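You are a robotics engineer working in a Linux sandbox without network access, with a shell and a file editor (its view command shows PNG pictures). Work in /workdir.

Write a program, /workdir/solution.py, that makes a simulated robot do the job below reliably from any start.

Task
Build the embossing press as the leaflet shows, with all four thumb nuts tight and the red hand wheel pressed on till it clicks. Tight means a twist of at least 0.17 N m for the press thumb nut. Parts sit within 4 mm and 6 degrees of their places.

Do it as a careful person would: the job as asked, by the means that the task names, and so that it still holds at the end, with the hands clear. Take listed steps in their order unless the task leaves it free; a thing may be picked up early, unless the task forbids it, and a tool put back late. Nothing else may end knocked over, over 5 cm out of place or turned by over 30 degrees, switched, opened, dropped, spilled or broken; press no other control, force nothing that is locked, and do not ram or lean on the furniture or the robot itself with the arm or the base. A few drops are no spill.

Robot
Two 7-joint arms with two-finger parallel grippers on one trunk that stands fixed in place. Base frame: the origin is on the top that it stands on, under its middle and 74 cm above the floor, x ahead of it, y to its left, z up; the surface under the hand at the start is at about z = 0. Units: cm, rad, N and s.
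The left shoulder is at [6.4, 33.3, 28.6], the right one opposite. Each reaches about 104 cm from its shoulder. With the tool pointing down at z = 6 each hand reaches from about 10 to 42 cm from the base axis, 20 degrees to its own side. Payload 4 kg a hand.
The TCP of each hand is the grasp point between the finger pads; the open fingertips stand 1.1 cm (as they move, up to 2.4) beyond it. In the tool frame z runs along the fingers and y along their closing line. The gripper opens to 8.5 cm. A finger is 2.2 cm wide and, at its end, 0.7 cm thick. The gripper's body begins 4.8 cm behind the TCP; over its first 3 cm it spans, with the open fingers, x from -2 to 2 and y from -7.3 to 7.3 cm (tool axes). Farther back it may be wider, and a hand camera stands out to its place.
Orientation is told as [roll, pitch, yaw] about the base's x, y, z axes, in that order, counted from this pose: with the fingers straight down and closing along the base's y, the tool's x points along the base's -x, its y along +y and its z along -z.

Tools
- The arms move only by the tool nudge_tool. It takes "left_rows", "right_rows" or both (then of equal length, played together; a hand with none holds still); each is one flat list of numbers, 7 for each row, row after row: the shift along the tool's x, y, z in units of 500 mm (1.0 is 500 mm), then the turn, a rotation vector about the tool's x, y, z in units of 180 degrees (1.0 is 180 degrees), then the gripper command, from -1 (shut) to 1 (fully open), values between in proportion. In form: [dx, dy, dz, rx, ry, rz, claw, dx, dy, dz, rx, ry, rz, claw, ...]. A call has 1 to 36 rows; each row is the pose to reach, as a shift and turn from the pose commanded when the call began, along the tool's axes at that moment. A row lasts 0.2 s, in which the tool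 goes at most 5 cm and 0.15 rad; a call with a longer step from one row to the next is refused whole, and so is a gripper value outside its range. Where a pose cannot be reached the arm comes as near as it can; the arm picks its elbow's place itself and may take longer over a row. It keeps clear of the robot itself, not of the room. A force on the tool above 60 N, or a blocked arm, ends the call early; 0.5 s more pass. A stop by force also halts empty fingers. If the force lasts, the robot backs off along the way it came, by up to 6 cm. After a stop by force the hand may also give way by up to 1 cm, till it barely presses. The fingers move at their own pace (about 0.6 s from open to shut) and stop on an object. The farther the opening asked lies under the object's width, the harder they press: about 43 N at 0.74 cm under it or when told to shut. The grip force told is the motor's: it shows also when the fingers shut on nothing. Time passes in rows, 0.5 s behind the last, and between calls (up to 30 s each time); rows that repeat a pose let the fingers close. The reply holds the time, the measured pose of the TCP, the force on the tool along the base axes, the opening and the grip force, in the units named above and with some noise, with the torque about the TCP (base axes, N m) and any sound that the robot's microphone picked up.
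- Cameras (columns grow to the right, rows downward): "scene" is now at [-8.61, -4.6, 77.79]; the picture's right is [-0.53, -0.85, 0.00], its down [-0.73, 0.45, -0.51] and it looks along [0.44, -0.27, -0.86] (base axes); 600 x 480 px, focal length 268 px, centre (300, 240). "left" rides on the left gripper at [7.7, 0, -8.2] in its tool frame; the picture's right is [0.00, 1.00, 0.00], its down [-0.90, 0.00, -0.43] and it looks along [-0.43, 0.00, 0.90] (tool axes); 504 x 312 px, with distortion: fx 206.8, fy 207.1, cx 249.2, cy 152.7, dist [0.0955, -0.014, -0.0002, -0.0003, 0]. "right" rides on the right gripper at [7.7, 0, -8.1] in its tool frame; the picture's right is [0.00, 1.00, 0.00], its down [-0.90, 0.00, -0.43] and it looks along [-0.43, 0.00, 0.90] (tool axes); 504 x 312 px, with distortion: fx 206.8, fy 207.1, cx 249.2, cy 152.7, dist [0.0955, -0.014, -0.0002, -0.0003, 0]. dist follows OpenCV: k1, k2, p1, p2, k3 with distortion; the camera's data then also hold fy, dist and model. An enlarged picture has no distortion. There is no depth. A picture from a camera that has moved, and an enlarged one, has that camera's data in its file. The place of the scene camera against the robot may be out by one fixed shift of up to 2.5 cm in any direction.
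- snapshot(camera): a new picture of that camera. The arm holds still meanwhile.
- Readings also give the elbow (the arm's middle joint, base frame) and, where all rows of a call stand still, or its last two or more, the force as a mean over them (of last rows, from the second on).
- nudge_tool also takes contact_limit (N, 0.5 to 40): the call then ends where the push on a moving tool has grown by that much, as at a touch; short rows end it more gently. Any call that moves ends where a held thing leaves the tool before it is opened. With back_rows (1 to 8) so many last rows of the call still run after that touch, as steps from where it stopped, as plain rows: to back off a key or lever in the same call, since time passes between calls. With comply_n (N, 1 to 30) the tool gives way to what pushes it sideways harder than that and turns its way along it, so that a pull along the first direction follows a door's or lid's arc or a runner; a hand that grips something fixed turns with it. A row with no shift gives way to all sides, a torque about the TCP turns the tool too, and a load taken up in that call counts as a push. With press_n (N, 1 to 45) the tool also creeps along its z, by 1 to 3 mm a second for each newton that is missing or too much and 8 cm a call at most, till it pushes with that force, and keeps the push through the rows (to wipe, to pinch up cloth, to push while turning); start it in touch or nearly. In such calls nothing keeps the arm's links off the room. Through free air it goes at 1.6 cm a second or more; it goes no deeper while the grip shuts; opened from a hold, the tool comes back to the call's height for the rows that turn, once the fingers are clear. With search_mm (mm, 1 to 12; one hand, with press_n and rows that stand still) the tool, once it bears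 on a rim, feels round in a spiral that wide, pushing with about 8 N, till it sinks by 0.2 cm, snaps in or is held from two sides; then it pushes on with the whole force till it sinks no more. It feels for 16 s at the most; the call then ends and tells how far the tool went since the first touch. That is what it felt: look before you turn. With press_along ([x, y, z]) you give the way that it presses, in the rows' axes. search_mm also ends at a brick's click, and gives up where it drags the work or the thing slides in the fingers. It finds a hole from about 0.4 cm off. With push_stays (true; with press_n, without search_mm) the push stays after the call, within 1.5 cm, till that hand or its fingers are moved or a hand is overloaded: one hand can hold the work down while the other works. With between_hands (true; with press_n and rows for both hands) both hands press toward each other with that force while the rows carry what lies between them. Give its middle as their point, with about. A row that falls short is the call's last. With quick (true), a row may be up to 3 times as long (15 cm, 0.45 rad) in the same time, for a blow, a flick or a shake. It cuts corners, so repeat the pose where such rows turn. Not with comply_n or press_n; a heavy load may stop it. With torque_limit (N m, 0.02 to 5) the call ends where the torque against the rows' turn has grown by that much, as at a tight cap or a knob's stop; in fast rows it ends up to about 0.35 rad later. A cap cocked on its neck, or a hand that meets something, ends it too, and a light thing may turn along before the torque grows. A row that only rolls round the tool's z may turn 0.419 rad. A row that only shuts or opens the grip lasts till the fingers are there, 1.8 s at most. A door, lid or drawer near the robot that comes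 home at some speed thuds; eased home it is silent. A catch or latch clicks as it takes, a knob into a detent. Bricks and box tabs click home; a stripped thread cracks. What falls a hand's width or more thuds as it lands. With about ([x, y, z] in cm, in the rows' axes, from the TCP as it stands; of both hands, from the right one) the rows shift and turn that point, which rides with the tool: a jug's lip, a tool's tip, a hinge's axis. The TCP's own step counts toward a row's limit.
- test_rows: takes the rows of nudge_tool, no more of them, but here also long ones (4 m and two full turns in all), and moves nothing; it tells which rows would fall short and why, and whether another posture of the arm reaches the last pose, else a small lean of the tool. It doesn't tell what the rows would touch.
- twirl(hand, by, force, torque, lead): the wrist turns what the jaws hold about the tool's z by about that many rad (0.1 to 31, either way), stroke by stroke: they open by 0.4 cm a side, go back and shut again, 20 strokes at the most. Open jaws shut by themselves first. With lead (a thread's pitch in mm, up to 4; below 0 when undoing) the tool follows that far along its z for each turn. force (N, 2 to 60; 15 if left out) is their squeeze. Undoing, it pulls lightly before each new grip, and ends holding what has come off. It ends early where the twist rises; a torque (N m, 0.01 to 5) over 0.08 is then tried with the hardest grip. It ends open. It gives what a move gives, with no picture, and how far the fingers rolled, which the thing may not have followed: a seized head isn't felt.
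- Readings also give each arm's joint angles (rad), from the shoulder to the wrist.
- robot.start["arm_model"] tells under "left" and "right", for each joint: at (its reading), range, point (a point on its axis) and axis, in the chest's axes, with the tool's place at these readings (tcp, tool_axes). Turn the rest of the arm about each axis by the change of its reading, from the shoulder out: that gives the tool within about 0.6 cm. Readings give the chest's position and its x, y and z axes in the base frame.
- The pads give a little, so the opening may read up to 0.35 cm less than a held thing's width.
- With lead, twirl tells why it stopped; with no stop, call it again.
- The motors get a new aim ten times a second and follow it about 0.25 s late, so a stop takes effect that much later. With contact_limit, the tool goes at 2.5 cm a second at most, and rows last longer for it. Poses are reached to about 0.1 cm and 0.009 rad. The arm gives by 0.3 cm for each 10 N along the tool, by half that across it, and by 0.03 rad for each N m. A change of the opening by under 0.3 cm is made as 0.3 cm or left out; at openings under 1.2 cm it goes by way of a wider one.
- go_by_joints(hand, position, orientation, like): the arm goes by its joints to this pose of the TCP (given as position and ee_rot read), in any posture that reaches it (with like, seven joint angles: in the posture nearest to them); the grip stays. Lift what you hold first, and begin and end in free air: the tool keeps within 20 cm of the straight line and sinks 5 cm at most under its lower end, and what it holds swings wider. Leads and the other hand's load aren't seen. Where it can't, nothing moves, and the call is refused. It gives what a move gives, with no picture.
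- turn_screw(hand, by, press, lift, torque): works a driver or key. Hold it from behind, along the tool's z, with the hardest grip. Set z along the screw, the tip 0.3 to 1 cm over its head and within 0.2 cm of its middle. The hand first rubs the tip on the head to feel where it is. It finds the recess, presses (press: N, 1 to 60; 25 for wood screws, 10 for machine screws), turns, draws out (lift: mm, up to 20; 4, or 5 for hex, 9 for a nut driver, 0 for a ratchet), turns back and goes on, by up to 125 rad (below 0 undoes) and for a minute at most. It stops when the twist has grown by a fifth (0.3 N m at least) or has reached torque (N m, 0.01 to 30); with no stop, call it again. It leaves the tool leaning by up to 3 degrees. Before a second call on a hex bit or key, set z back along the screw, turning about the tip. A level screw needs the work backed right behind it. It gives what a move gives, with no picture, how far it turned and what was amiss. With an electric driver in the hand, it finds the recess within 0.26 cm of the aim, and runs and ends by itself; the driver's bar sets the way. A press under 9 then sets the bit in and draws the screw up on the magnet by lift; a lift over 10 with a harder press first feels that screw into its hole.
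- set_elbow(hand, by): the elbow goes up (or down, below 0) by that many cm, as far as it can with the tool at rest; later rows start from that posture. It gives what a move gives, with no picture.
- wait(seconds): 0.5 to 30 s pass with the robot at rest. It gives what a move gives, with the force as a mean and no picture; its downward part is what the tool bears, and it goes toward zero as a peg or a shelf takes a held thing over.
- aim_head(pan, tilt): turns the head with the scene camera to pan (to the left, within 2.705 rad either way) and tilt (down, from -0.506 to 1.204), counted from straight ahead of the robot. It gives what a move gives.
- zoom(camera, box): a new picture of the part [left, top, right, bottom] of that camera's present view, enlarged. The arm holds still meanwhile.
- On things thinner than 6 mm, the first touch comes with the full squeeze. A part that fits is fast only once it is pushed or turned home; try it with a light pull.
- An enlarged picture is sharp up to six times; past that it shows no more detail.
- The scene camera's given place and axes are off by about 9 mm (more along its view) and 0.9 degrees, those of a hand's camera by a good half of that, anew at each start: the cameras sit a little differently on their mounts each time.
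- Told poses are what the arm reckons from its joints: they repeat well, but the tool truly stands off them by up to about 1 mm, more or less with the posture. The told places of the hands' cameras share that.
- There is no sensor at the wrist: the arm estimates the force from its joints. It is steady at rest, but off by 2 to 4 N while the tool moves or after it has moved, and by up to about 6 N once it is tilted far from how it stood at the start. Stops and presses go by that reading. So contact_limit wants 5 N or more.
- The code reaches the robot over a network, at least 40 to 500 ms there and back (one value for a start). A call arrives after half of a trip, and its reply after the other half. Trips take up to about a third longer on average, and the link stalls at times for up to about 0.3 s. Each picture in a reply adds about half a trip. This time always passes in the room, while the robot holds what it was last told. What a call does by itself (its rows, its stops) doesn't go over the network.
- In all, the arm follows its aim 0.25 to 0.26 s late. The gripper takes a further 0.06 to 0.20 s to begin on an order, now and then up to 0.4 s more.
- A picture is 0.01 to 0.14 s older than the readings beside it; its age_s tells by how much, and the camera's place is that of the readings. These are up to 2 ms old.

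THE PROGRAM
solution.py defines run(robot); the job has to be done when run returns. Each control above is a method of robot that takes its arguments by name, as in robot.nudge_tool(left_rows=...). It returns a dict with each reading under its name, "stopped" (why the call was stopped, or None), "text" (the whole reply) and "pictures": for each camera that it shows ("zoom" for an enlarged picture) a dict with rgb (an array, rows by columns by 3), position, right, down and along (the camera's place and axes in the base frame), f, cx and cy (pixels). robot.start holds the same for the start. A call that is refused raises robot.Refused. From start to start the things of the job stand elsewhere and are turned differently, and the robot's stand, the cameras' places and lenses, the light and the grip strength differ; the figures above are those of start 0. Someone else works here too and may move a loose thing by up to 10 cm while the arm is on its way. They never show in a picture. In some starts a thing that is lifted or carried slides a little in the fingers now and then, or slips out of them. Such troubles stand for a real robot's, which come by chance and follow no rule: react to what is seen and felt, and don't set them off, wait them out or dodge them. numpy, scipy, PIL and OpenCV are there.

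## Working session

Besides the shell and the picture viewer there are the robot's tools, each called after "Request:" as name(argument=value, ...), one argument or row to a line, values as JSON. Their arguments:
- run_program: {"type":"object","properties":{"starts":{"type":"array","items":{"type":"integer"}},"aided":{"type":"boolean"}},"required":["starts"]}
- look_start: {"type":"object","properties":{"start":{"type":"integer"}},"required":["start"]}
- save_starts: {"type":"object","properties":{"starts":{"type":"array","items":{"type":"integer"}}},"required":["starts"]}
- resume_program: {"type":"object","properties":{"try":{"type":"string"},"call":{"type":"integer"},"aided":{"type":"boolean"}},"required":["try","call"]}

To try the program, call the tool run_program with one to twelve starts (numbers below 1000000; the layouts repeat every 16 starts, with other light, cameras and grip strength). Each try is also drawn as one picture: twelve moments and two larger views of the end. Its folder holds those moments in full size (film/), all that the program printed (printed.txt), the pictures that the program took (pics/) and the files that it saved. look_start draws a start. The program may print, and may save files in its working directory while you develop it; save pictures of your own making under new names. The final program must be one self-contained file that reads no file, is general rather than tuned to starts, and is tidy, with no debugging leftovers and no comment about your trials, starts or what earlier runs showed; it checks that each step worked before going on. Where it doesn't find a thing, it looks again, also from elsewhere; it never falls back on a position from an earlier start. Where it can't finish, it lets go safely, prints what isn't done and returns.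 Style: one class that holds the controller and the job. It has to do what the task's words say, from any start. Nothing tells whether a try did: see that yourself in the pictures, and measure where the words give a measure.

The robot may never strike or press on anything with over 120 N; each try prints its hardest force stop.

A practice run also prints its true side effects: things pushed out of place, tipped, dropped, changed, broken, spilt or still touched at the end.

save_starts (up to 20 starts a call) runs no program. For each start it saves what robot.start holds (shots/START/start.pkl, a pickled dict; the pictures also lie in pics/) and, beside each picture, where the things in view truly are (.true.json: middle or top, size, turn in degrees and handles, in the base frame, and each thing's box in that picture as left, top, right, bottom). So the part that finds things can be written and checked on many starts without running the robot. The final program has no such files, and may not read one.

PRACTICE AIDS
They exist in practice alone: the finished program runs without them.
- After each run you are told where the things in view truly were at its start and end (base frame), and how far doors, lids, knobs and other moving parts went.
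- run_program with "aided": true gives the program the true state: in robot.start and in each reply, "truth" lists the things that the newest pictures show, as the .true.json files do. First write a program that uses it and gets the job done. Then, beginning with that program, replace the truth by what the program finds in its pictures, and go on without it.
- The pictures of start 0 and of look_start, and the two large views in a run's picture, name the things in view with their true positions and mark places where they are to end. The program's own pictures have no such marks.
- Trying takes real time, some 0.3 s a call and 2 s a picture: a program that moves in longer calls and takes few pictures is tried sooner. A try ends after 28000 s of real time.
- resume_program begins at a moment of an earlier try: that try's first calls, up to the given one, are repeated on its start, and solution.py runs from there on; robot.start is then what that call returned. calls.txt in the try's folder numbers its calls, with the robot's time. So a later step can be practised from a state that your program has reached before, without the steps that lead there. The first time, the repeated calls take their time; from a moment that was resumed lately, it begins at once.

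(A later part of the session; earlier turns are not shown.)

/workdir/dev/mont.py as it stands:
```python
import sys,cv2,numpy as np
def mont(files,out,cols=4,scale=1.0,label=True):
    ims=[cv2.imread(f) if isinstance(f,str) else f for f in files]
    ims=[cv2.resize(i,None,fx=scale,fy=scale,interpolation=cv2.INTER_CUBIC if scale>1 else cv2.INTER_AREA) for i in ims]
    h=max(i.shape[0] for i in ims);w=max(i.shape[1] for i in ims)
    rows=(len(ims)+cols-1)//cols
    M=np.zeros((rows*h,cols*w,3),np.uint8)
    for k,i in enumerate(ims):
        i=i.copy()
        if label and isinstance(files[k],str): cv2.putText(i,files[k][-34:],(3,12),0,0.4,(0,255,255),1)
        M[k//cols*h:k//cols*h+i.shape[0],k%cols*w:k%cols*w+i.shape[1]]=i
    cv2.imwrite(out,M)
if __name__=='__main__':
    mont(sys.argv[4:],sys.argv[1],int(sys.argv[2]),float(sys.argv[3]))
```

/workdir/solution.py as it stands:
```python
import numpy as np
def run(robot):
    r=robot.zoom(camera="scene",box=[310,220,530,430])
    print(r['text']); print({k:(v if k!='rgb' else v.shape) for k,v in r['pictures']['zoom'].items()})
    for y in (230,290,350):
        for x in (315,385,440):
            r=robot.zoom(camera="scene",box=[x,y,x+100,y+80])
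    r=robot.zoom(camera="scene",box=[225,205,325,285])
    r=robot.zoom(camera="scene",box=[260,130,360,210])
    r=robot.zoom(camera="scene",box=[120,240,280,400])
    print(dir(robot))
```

View /workdir/dev/leaf.png

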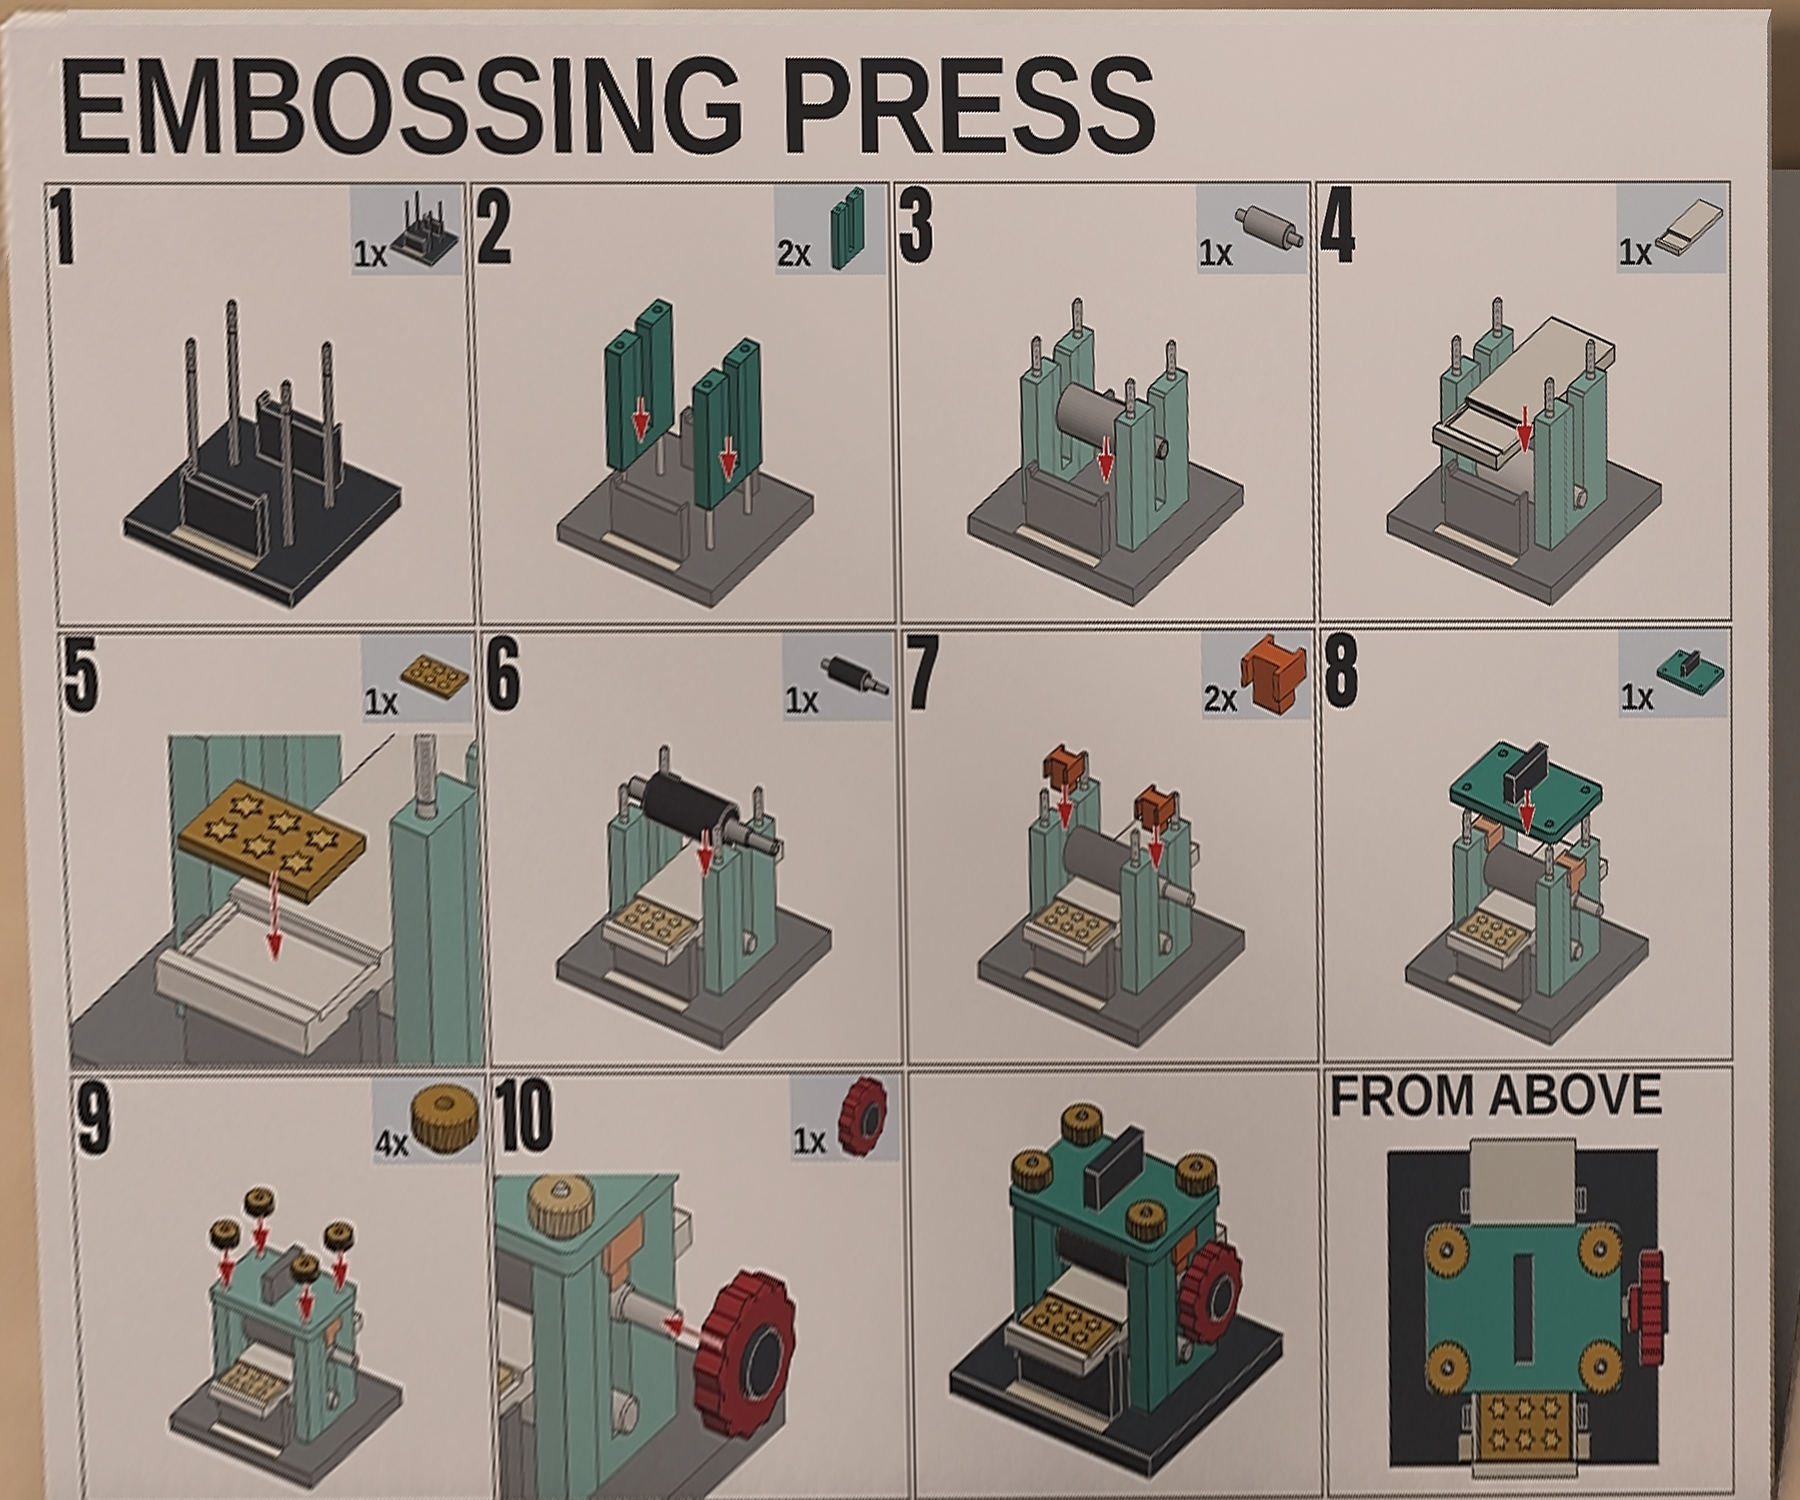

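View /workdir/dev/m.png

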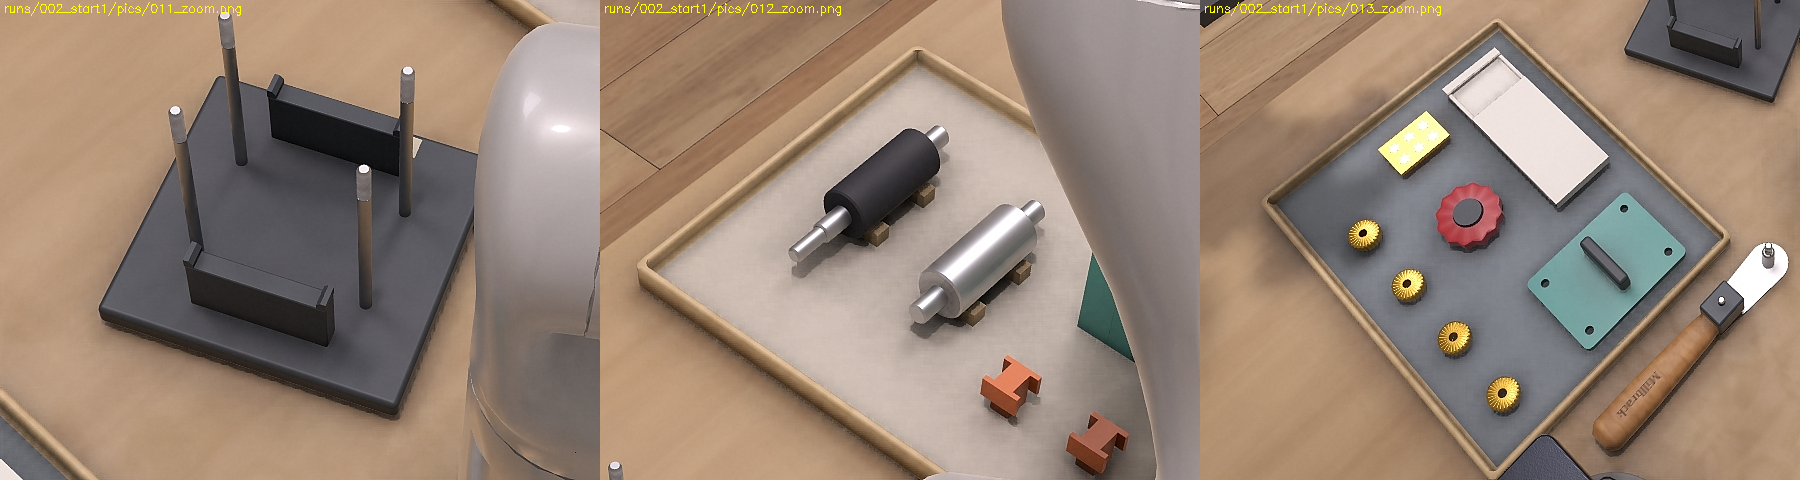

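```bash
cd /workdir; cat > dev/lib0.py <<'E'
import numpy as np, cv2, pickle, time
from scipy.spatial.transform import Rotation as Rot
R0=np.diag([-1.,1,-1])
def rz(a): return Rot.from_euler('z',a).as_matrix()
def ry(a): return Rot.from_euler('y',a).as_matrix()
def rx(a): return Rot.from_euler('x',a).as_matrix()
def down(yaw,pitch=0,roll=0): return rz(yaw)@ry(pitch)@rx(roll)@R0
class B:
    def __init__(s,robot):
        s.robot=robot; s.r=robot.start; s.claw={'left':1,'right':1}; s.log=[]
    def pose(s,h):
        return np.array(s.r[h+'_position'],float), Rot.from_euler('xyz',s.r[h+'_ee_rot']).as_matrix()@R0
    def call(s,name,**k):
        t=time.time()
        r=getattr(s.robot,name)(**k)
        if 'left_position' in r: s.r=r
        s.last=r
        return r
    def show(s,h,tag=''):
        r=s.r
        print(tag,h,'t',r['time'],'p',r[h+'_position'],'rot',r[h+'_ee_rot'],'F',r[h+'_wrist_force'],'T',r[h+'_ft_torque'],'w',r[h+'_grip_width'],r[h+'_gripper_force'],'q',r[h+'_joint angles'],r['stopped'])
    def move(s,h,p,R=None,claw=None,step=3.0,turn=0.12,hold=0,**k):
        p0,Ra=s.pose(h)
        if R is None: R=Ra
        if claw is not None: s.claw[h]=claw
        d=Ra.T@(np.array(p,float)-p0); w=Rot.from_matrix(Ra.T@R).as_rotvec()
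        n=int(max(1,np.ceil(np.linalg.norm(d)/step),np.ceil(np.linalg.norm(w)/turn)))
        if n+hold>36: n=36-hold
        rows=[]
        for i in list(range(1,n+1))+[n]*hold:
            rows+=list(d*i/n/50)+list(w*i/n/np.pi)+[s.claw[h]]
        return s.call('nudge_tool',**{h+'_rows':[float(x) for x in rows]},**k)
    def grip(s,h,claw,n=1):
        s.claw[h]=claw
        return s.call('nudge_tool',**{h+'_rows':[0,0,0,0,0,0,claw]*n})
    def pic(s,cam,box=None,tag=''):
        r=s.robot.snapshot(camera=cam) if box is None else s.robot.zoom(camera=cam,box=[int(b) for b in box])
        p=dict(r['pictures'][cam if box is None else 'zoom'])
        p['tag']=tag;p['cam']=cam;p['box']=box
        if cam!='scene': p['pose']=s.pose(cam);p['q']=s.r[cam+'_joint angles'];p['w']=s.r[cam+'_grip_width']
        if 'truth' in r: p['truth']=r['truth']
        s.log.append(p); return p
    def aim(s,h,target,dist,yaw,lean):
        """pose whose camera looks at target; lean = angle of view from vertical"""
        R=down(yaw,0.445-lean)
        along=R@np.array([-0.43,0,0.903])
        c=np.array(target,float)-dist*along
        return c-R@np.array([7.7,0,-8.15]),R
    def save(s,name='log.pkl'): pickle.dump(s.log,open(name,'wb'))
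E
cat > dev/e1.py <<'E'
def run(robot):
    b=B(robot)
    t=time.time()
    r=b.move('right',[32,-60,30],down(0))
    print(time.time()-t); print(r['text']); print(r.keys(), r['pictures'].keys())
    t=time.time();r=robot.snapshot(camera='right');print(time.time()-t,r.keys(),r['text'])
    t=time.time();r=robot.zoom(camera='right',box=[126,78,378,234]);print(time.time()-t,r.keys(),r['text']);print({k:(v if k!='rgb' else v.shape) for k,v in r['pictures']['zoom'].items()})
    r=robot.test_rows(right_rows=[0.2,0.4,0.4,0,0,0,1,0.3,0.5,0.4,0,0,0,1]);print(r)
    b.pic('right',[0,0,504,312],'full')
    for c in (1,0.5,0,-0.5,-1):
        b.grip('right',c); b.show('right')
        b.pic('right',[126,156,378,312],'fingers')
    b.grip('right',1)
    for tgt,dist,yaw,lean in [([21.5,-70,5],22,0,0.2),([21.5,-70,5],22,-1.57,0.8),([21.5,-60,2],20,-1.2,0.3),([35,-65,2],20,0,0.1),([24.5,-36.4,6],28,0,0.0),([24.5,-36.4,6],28,1.57,0.5),([24.5,-36.4,6],28,-1.57,0.5)]:
        p,R=b.aim('right',tgt,dist,yaw,lean)
        p0,_=b.pose('right')
        b.move('right',[p0[0],p0[1],max(p0[2],24)])
        b.move('right',[p[0],p[1],max(p[2],24)],R); b.move('right',p,R); b.show('right',str(p.round(1)))
        b.pic('right',[126,78,378,234],'v')
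    b.save()
E
cat dev/lib0.py dev/e1.py > solution.py
```

```text
(no output)
```

Request:
run_program(
  starts=[1],
  aided=true,
)

```text
start 1: the program ran to its end; ended at 48 s after 44 calls; force stops 0; side effects: none; picture: runs/003_start1/film.png
truly, at the start (base frame, cm): embossing press base middle [24.5, -36.4, 6.3], turned 22.0 degrees; teal side frame middle [21.6, -72.8, 5.0], turned 91.0 degrees; orange pressure block middle [18.9, -59.8, 1.7], turned 91.0 degrees; teal side frame middle [21.5, -67.3, 5.0], turned 91.0 degrees; orange pressure block middle [24.4, -59.7, 1.7], turned 91.0 degrees; steel roller middle [31.0, -65.1, 2.4], turned 107.0 degrees; black drive roller middle [38.5, -64.9, 2.4], turned -99.0 degrees; white press bed middle [28.9, -16.5, 1.9], turned 89.0 degrees; brass star die middle [34.5, -9.3, 1.6], turned 89.0 degrees; teal top plate middle [14.9, -13.0, 2.1], turned 89.0 degrees; press thumb nut middle [13.6, -1.7, 1.3], turned 89.0 degrees; press thumb nut middle [19.4, -1.8, 1.3], turned 89.0 degrees; press thumb nut middle [25.2, -1.9, 1.3], turned 89.0 degrees; press thumb nut middle [31.0, -1.9, 1.3], turned 89.0 degrees; red hand wheel middle [26.0, -8.5, 1.7], turned 89.0 degrees; press bed tray middle [24.5, -9.7, 0.8], turned 89.0 degrees
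truly, at the end (base frame, cm): embossing press base middle [24.5, -36.4, 6.3], turned 22.0 degrees; teal side frame middle [21.6, -72.8, 5.0], turned 91.0 degrees; orange pressure block middle [18.9, -59.8, 1.7], turned 91.0 degrees; teal side frame middle [21.5, -67.3, 5.0], turned 91.0 degrees; orange pressure block middle [24.4, -59.7, 1.7], turned 91.0 degrees; steel roller middle [31.0, -65.1, 2.4], turned 107.0 degrees; black drive roller middle [38.5, -64.9, 2.4], turned -99.0 degrees; white press bed middle [28.9, -16.5, 1.9], turned 89.0 degrees; brass star die middle [34.5, -9.3, 1.6], turned 89.0 degrees; teal top plate middle [14.9, -13.0, 2.1], turned 89.0 degrees; press thumb nut middle [13.6, -1.7, 1.3], turned 89.0 degrees; press thumb nut middle [19.4, -1.8, 1.3], turned 89.0 degrees; press thumb nut middle [25.2, -1.9, 1.3], turned 89.0 degrees; press thumb nut middle [31.0, -1.9, 1.3], turned 89.0 degrees; red hand wheel middle [26.0, -8.5, 1.7], turned 89.0 degrees; press bed tray middle [24.5, -9.7, 0.8], turned 89.0 degrees
': 'red hand wheel', 'centre': [26.0, -8.5, 1.7], 'size': [5.2, 5.2, 2.2], 'yaw': 89.0, 'tilt': 0, 'foot_top_z': [0.6, 2.8]}, {'name': 'press bed tray', 'centre': [24.5, -9.7, 0.8], 'size': [24.0, 30.0, 1.6], 'yaw': 89.0, 'tilt': 0, 'foot_top_z': [0.0, 1.6]}], 'pictures': {}}
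 right t 3.3 p [32.0, -60.02, 30.0] rot [0.0, 0.0, 0.0] F [-0.1, 0.2, -0.7] T [0.09, -0.14, -0.09] w 8.53 0.1 q [-0.538, 0.175, 0.326, 1.695, -0.058, 1.281, -2.267] None
 right t 4.6 p [32.0, -60.02, 30.0] rot [0.0, 0.0, 0.0] F [-0.1, 0.3, -0.7] T [0.08, -0.14, -0.09] w 6.41 0.0 q [-0.536, 0.175, 0.326, 1.695, -0.058, 1.281, -2.267] None
 right t 5.7 p [32.0, -60.02, 30.0] rot [0.0, 0.0, 0.0] F [-0.1, 0.2, -0.8] T [0.08, -0.14, -0.09] w 4.21 0.1 q [-0.536, 0.175, 0.326, 1.695, -0.058, 1.281, -2.267] None
 right t 6.8 p [32.0, -60.02, 30.0] rot [0.0, 0.0, 0.0] F [-0.1, 0.2, -0.8] T [0.08, -0.14, -0.09] w 2.12 0.0 q [-0.536, 0.175, 0.326, 1.695, -0.058, 1.281, -2.267] None
 right t 8.0 p [32.0, -60.02, 30.0] rot [0.0, 0.0, 0.0] F [-0.1, 0.3, -0.8] T [0.08, -0.15, -0.09] w 0.0 26.4 q [-0.536, 0.175, 0.326, 1.695, -0.058, 1.281, -2.267] None
[ 22.6 -70.   16.8] right t 13.2 p [22.72, -70.0, 16.83] rot [0.002, 0.239, 0.0] F [-0.3, 1.8, 0.5] T [-0.25, -0.06, 0.07] w 8.53 0.1 q [-0.73, 0.487, 0.387, 1.761, 0.038, 1.038, -2.079] None
[ 21.5 -64.3  15.4] right t 19.6 p [21.53, -64.36, 15.34] rot [-0.002, -0.356, -1.566] F [-0.1, 0.9, -0.1] T [0.04, -0.02, -0.1] w 8.53 0.0 q [0.183, 0.565, 1.571, 2.374, -0.941, 0.588, -2.665] None
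[ 21.7 -60.5  11.9] right t 24.2 p [21.64, -60.51, 11.88] rot [0.005, 0.145, -1.197] F [-0.1, 1.3, 0.6] T [-0.09, 0.01, -0.09] w 8.53 0.0 q [-0.237, 0.71, 1.274, 2.098, -0.731, 1.103, -2.423] None
[ 37.5 -65.   11.6] right t 30.2 p [37.53, -64.96, 11.63] rot [0.002, 0.342, -0.002] F [-0.4, 2.2, -1.1] T [-0.21, 0.0, 0.0] w 8.53 0.1 q [-0.138, 0.892, 0.951, 1.529, -0.435, 1.262, -2.016] None
[ 28.  -36.4  23.3] right t 35.5 p [28.02, -36.41, 23.31] rot [0.002, 0.449, -0.002] F [1.1, 1.6, -0.8] T [-0.24, 0.28, 0.07] w 8.53 0.0 q [0.799, 0.414, 1.216, 1.977, -0.192, 1.436, -2.608] None
[ 24.5 -41.7  22.9] right t 40.6 p [24.55, -41.66, 22.84] rot [0.004, -0.052, 1.573] F [1.7, 1.0, 0.3] T [-0.05, 0.2, -0.02] w 8.53 0.1 q [1.07, -0.539, 1.056, 2.279, 0.447, 1.185, -1.829] None
[ 24.5 -31.1  22.9] right t 48.2 p [24.47, -31.19, 22.84] rot [-0.002, -0.056, -1.573] F [0.2, 1.0, -0.3] T [0.02, -0.04, -0.11] w 8.53 0.0 q [2.258, -1.037, 0.791, 2.323, 0.651, 1.721, -0.143] None
```

```bash
cd /workdir; head -c 3800 runs/003_start1/printed.txt | cut -c1-700; ls runs/003_start1 runs/003_start1/pics | tr '\n' ' '; python3 - <<'E'
import pickle,sys,cv2
sys.path.insert(0,'dev')
from mont import mont
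L=pickle.load(open('runs/003_start1/log.pkl','rb'))
mont([p['rgb'][...,::-1] for p in L],'dev/m.png',3,1)
E
```

```text
0.9373035430908203
time: 2.2
left_position: [37.2, -5.71, 25.38]
left_ee_rot: [0.002, 0.0, -0.002]
left_wrist_force: [0.0, -0.1, 0.0]
left_ft_torque: [0.0, -0.04, -0.01]
left_grip_width: 8.53
left_gripper_force: 0.1
left_joint angles: [0.941, 0.489, 0.08, 1.388, -0.038, 1.269, 2.286]
left_elbow: [18.1, 17.4, 65.7]
right_position: [32.1, -59.94, 30.01]
right_ee_rot: [-0.004, 0.002, 0.0]
right_wrist_force: [-0.1, 0.4, -0.9]
right_ft_torque: [-0.01, -0.19, -0.08]
right_grip_width: 8.53
right_gripper_force: 0.1
right_joint angles: [-0.532, 0.175, 0.325, 1.696, -0.056, 1.279, -2.272]
right_elbow: [12.19, -37.29, 70.0]
right joints allow a turn about the tool's z of: [0.873, -5.411]
chest position: [-0.0, 0.02, 28.57]
chest axes: [[1.0, 0.0, 0.0], [0.0, 1.0, 0.0], [0.0, 0.0, 1.0]]
head pan, tilt: [-0.834, 1.018]
dict_keys(['stopped', 'text', 'time', 'left_position', 'left_ee_rot', 'left_wrist_force', 'left_ft_torque', 'left_grip_width', 'left_gripper_force', 'left_joint angles', 'left_elbow', 'right_position', 'right_ee_rot', 'right_wrist_force', 'right_ft_torque', 'right_grip_width', 'right_gripper_force', 'right_joint angles', 'right_elbow', "right joints allow a turn about the tool's z of", 'chest position', 'chest axes', 'head pan, tilt', 'truth', 'pictures']) dict_keys([])
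0.475067138671875 dict_keys(['stopped', 'text', 'taken', 'truth', 'pictures']) taken
0.3164503574371338 dict_keys(['stopped', 'text', '2.03 times; it has an f, cx and cy of its own', 'truth', 'pictures']) 2.03 times; it has an f, cx and cy of its own
{'position': array([ 24.31, -59.95,  38.23]), 'right': array([-9.e-04,  1.e+00, -9.e-04]), 'down': array([0.9017, 0.0012, 0.4323]), 'along': array([ 4.323e-01, -4.000e-04, -9.017e-01]), 'f': 420.3, 'cx': 246.6, 'cy': 149.7, 'age_s': 0.015, 'rgb': (313, 504, 3)}
{'stopped': None, 'text': 'right hand would fall short: row 1, 2 (row 1: joint 4 at its end (1 is at the shoulder); short by 2.9 cm and 0.0 rad; no clear posture reaches the last pose from here; it does with the tool turned by [-0.367, 0.367, 0.0] rad about the base axes)', 'right hand would fall short': 'row 1, 2 (row 1: joint 4 at its end (1 is at the shoulder); short by 2.9 cm and 0.0 rad; no clear posture reaches the last pose from here; it does with the tool turned by [-0.367, 0.367, 0.0] rad about the base axes)', 'truth': [{'name': 'embossing press base', 'centre': [24.5, -36.4, 6.3], 'size': [14.4, 14.0, 12.6], 'yaw': 22.0, 'tilt': 0, 'foot_top_z': [0.0, 12.6]}, {'name': 'teal side f
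runs/003_start1: calls.txt film film.png log.pkl pics printed.txt solution.py  runs/003_start1/pics: 000_left.json 000_left.png 000_right.json 000_right.png 000_scene.json 000_scene.png 002_right.json 002_right.png 003_zoom.json 003_zoom.png 005_zoom.json 005_zoom.png 007_zoom.json 007_zoom.png 009_zoom.json 009_zoom.png 012_zoom.json 012_zoom.png 014_zoom.json 014_zoom.png 016_zoom.json 016_zoom.png 022_zoom.json 022_zoom.png 027_zoom.json 027_zoom.png 032_zoom.json 032_zoom.png 037_zoom.json 037_zoom.png 042_zoom.json 042_zoom.png 047_zoom.json 047_zoom.png 052_zoom.json 052_zoom.png 
```

View /workdir/dev/m.png

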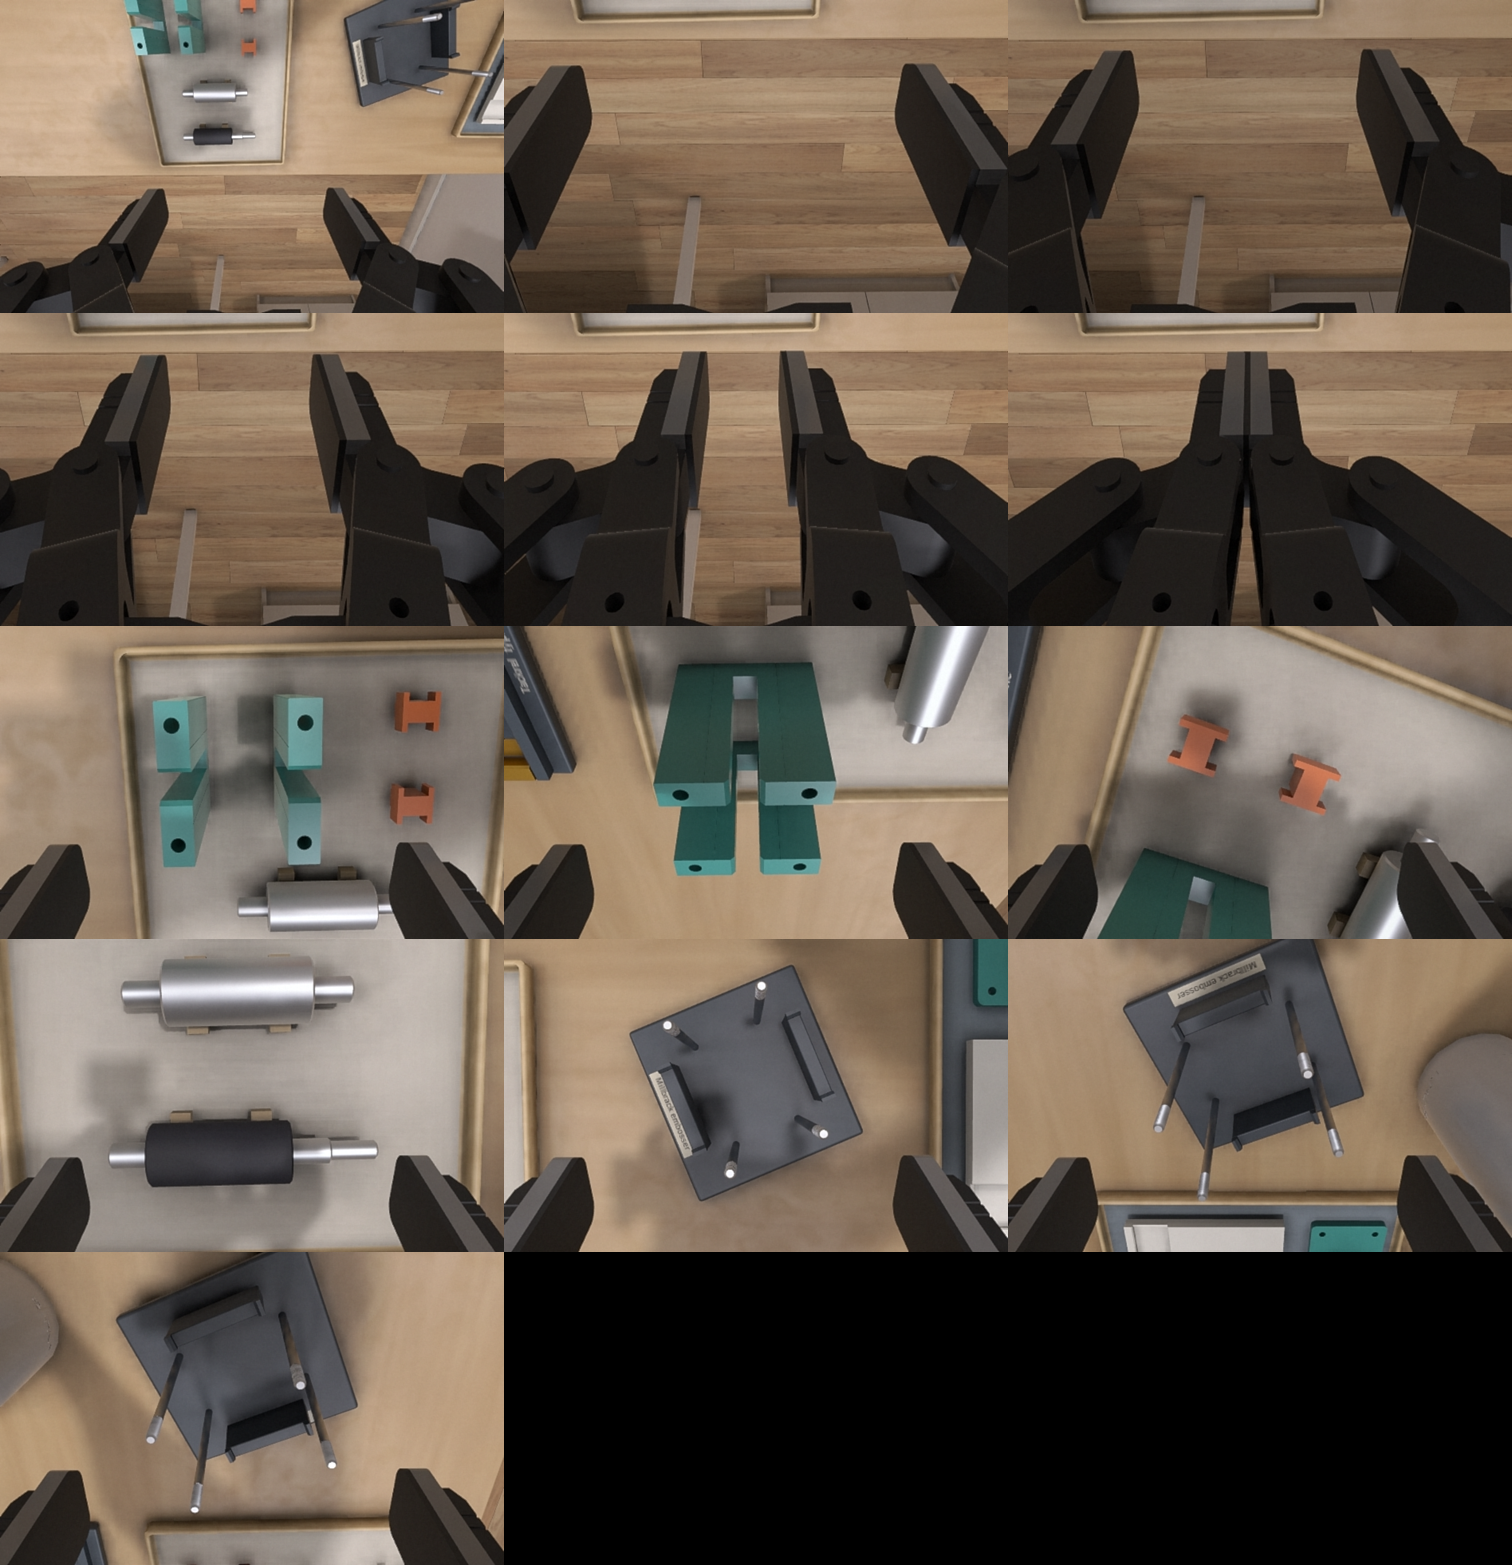

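```bash
cd /workdir; cat > dev/e2.py <<'E'
def zb(z,c=(249,153)):
    w,h=504/z/2,312/z/2
    return [round(c[0]-w),round(c[1]-h),round(c[0]+w),round(c[1]+h)]
def run(robot):
    b=B(robot)
    def view(h,name,tgt,dist,yaw,lean,zs):
        p,R=b.aim(h,tgt,dist,yaw,lean)
        p0,Ra=b.pose(h)
        try:
            b.move(h,[p0[0],p0[1],max(p0[2],20)])
            b.move(h,[p[0],p[1],max(p[2],20)],R); b.move(h,p,R,hold=3)
        except robot.Refused as e: print(e)
        e=np.linalg.norm(b.pose(h)[0]-p)
        if e>0.3: print(name,yaw,lean,'short',e)
        for z in zs: b.pic(h,zb(z),name)
    h='right'
    for yaw,lean in [(0,0.0),(0,0.6),(0.8,0.45),(1.57,0.45),(-0.8,0.45),(-1.57,0.45),(-1.57,0.85),(-2.6,0.45)]:
        view(h,'base',[24.5,-36.4,6],26,yaw,lean,[2.0])
    view(h,'base',[24.5,-36.4,6],26,0,0.45,[2.0])
    for yaw,lean in [(0,0.0),(1.57,0.7),(-1.57,0.7)]:
        view(h,'frame',[21.5,-67.3,6],22,yaw,lean,[3.0])
    for yaw,lean in [(-1.57,0.0),(-1.57,0.9),(-2.3,0.8),(-3.0,0.9)]:
        view(h,'block',[24.4,-59.7,1.7],22,yaw,lean,[6.0])
    for yaw,lean in [(-1.57,0.7),(0,0.0),(0.0,0.7)]:
        view(h,'roller',[38.5,-64.9,2.4],22,yaw,lean,[3.0])
    b.move(h,[30,-55,25],down(0))
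    h='left'
    for yaw,lean in [(0,0.0),(-1.57,0.0),(-1.57,0.8),(-0.8,0.8)]:
        view(h,'bed',[28.9,-16.5,2],22,yaw,lean,[2.2])
        view(h,'pocket',[34,-16.5,2],20,yaw,lean,[4.5])
        view(h,'die',[34.5,-9.3,1.6],20,yaw,lean,[4.5])
        view(h,'wheel',[26.0,-8.5,1.7],20,yaw,lean,[4.5])
        view(h,'nut',[25.2,-1.9,1.3],18,yaw,lean,[6])
        if yaw<-1: view(h,'plate',[14.9,-13.0,1.5],22,yaw,lean,[3])
    b.save()
E
cat dev/lib0.py dev/e2.py > solution.py
```

```text
(no output)
```

Request:
run_program(
  starts=[1],
)

```text
start 1: the program ran to its end; ended at 168 s after 165 calls; force stops 0; side effects: none; picture: runs/004_start1/film.png
truly, at the start (base frame, cm): embossing press base middle [24.5, -36.4, 6.3], turned 22.0 degrees; teal side frame middle [21.6, -72.8, 5.0], turned 91.0 degrees; orange pressure block middle [18.9, -59.8, 1.7], turned 91.0 degrees; teal side frame middle [21.5, -67.3, 5.0], turned 91.0 degrees; orange pressure block middle [24.4, -59.7, 1.7], turned 91.0 degrees; steel roller middle [31.0, -65.1, 2.4], turned 107.0 degrees; black drive roller middle [38.5, -64.9, 2.4], turned -99.0 degrees; white press bed middle [28.9, -16.5, 1.9], turned 89.0 degrees; brass star die middle [34.5, -9.3, 1.6], turned 89.0 degrees; teal top plate middle [14.9, -13.0, 2.1], turned 89.0 degrees; press thumb nut middle [13.6, -1.7, 1.3], turned 89.0 degrees; press thumb nut middle [19.4, -1.8, 1.3], turned 89.0 degrees; press thumb nut middle [25.2, -1.9, 1.3], turned 89.0 degrees; press thumb nut middle [31.0, -1.9, 1.3], turned 89.0 degrees; red hand wheel middle [26.0, -8.5, 1.7], turned 89.0 degrees; press bed tray middle [24.5, -9.7, 0.8], turned 89.0 degrees
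truly, at the end (base frame, cm): embossing press base middle [24.5, -36.4, 6.3], turned 22.0 degrees; teal side frame middle [21.6, -72.8, 5.0], turned 91.0 degrees; orange pressure block middle [18.9, -59.8, 1.7], turned 91.0 degrees; teal side frame middle [21.5, -67.3, 5.0], turned 91.0 degrees; orange pressure block middle [24.4, -59.7, 1.7], turned 91.0 degrees; steel roller middle [31.0, -65.1, 2.4], turned 107.0 degrees; black drive roller middle [38.5, -64.9, 2.4], turned -99.0 degrees; white press bed middle [28.9, -16.5, 1.9], turned 89.0 degrees; brass star die middle [34.5, -9.3, 1.6], turned 89.0 degrees; teal top plate middle [14.9, -13.0, 2.1], turned 89.0 degrees; press thumb nut middle [13.6, -1.7, 1.3], turned 89.0 degrees; press thumb nut middle [19.4, -1.8, 1.3], turned 89.0 degrees; press thumb nut middle [25.2, -1.9, 1.3], turned 89.0 degrees; press thumb nut middle [31.0, -1.9, 1.3], turned 89.0 degrees; red hand wheel middle [26.0, -8.5, 1.7], turned 89.0 degrees; press bed tray middle [24.5, -9.7, 0.8], turned 89.0 degrees
base 0 0.6 short 1.5100177756177937
base -1.57 0.85 short 6.197584835698352
base -2.6 0.45 short 3.5660000157171603
base 0 0.45 short 1.1714391074022106
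frame 0 0.0 short 7.983540230283615
frame 1.57 0.7 short 12.61857301922511
frame -1.57 0.7 short 5.135785912628839
block -1.57 0.0 short 7.7112717857785
block -1.57 0.9 short 2.879698778022277
block -2.3 0.8 short 7.558323051083875
block -3.0 0.9 short 10.072364660131063
roller 0 0.0 short 6.969049524561921
roller 0.0 0.7 short 7.804476140917231
bed -1.57 0.0 short 5.68588268654571
pocket -1.57 0.0 short 8.503903707024818
wheel -1.57 0.0 short 6.248003858408299
plate -1.57 0.0 short 14.922732427971564
```

```bash
cd /workdir; python3 - <<'E'
import pickle,sys,cv2
sys.path.insert(0,'dev')
from mont import mont
L=pickle.load(open('runs/004_start1/log.pkl','rb'))
for i,p in enumerate(L): print(i,p['tag'],p['pose'][0],p['q']) if i<19 or i>28 and i<34 else 0
def lab(i):
    im=L[i]['rgb'][...,::-1].copy();cv2.putText(im,str(i),(3,14),0,0.5,(0,255,255),1);return im
mont([lab(i) for i in range(19)],'dev/m.png',4,0.9)
mont([lab(i) for i in range(19,len(L))],'dev/m2.png',4,0.9)
E
```

```text
0 base [ 28.   -36.46  21.31] [-0.016, 0.265, 0.105, 1.991, 0.028, 1.328, -3.032]
1 base [ 20.19 -36.37  20.82] [-0.115, -0.34, 0.115, 2.464, 0.023, 0.958, -2.932]
2 base [ 22.04 -38.93  21.36] [-0.014, -0.237, 0.278, 2.382, 0.07, 0.988, -2.091]
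3 base [ 24.48 -39.99  21.32] [0.113, -0.173, 0.417, 2.334, 0.079, 0.967, -1.321]
4 base [ 22.01 -33.84  21.28] [-1.494, -0.531, -0.833, 2.377, -0.419, 1.169, -3.037]
5 base [ 24.45 -32.8   21.29] [-2.161, -1.082, -0.737, 2.334, -0.648, 1.716, -3.063]
6 base [ 24.45 -32.8   21.29] [-2.161, -1.082, -0.737, 2.334, -0.648, 1.716, -3.063]
7 base [ 24.45 -32.8   21.29] [-2.164, -1.084, -0.735, 2.334, -0.648, 1.717, -3.068]
8 base [ 21.77 -35.57  21.3 ] [-1.909, -0.737, -0.829, 2.375, -0.531, 1.351, -2.159]
9 frame [ 24.58 -59.91  20.33] [-3.061, -0.922, -1.501, 1.841, -0.597, 1.412, -1.517]
10 frame [ 24.74 -60.27  20.37] [-3.058, -0.904, -1.508, 1.845, -0.597, 1.388, -1.477]
11 frame [ 24.74 -60.5   20.25] [-3.06, -0.834, -1.56, 1.866, -0.571, 1.325, -1.625]
12 block [ 24.9  -60.54  20.27] [-3.061, -0.838, -1.56, 1.861, -0.572, 1.332, -1.634]
13 block [ 24.42 -52.94  14.33] [-2.784, -1.464, -0.782, 2.529, -1.141, 1.56, -2.416]
14 block [ 27.4  -54.91  19.57] [-3.06, -1.623, -0.6, 2.131, -1.011, 2.019, -3.06]
15 block [ 27.28 -54.76  19.89] [-3.058, -1.616, -0.595, 2.129, -1.0, 2.019, -3.063]
16 roller [ 38.5  -60.28  13.28] [-2.937, -1.442, -1.138, 1.984, -1.34, 1.658, -2.868]
17 roller [ 40.42 -62.22  19.98] [-3.058, -1.007, -1.553, 1.564, -0.867, 1.532, -2.522]
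18 roller [ 38.13 -63.03  19.54] [-3.06, -0.908, -1.557, 1.749, -0.935, 1.386, -2.046]
29 plate [23.8  -6.84 19.98] [0.719, 1.1, -1.365, 1.248, 0.902, 1.963, 2.77]
30 bed [ 28.86 -10.77  12.4 ] [0.185, 1.152, -1.534, 1.92, 1.372, 1.096, 2.59]
31 pocket [ 34.1  -12.23  11.05] [0.161, 1.227, -1.515, 1.791, 1.375, 1.112, 2.756]
32 die [34.55 -5.   10.52] [-0.021, 1.222, -1.553, 1.963, 1.386, 1.093, 2.747]
33 wheel [25.93 -4.23 10.65] [0.075, 1.117, -1.538, 2.161, 1.435, 1.016, 2.443]
```

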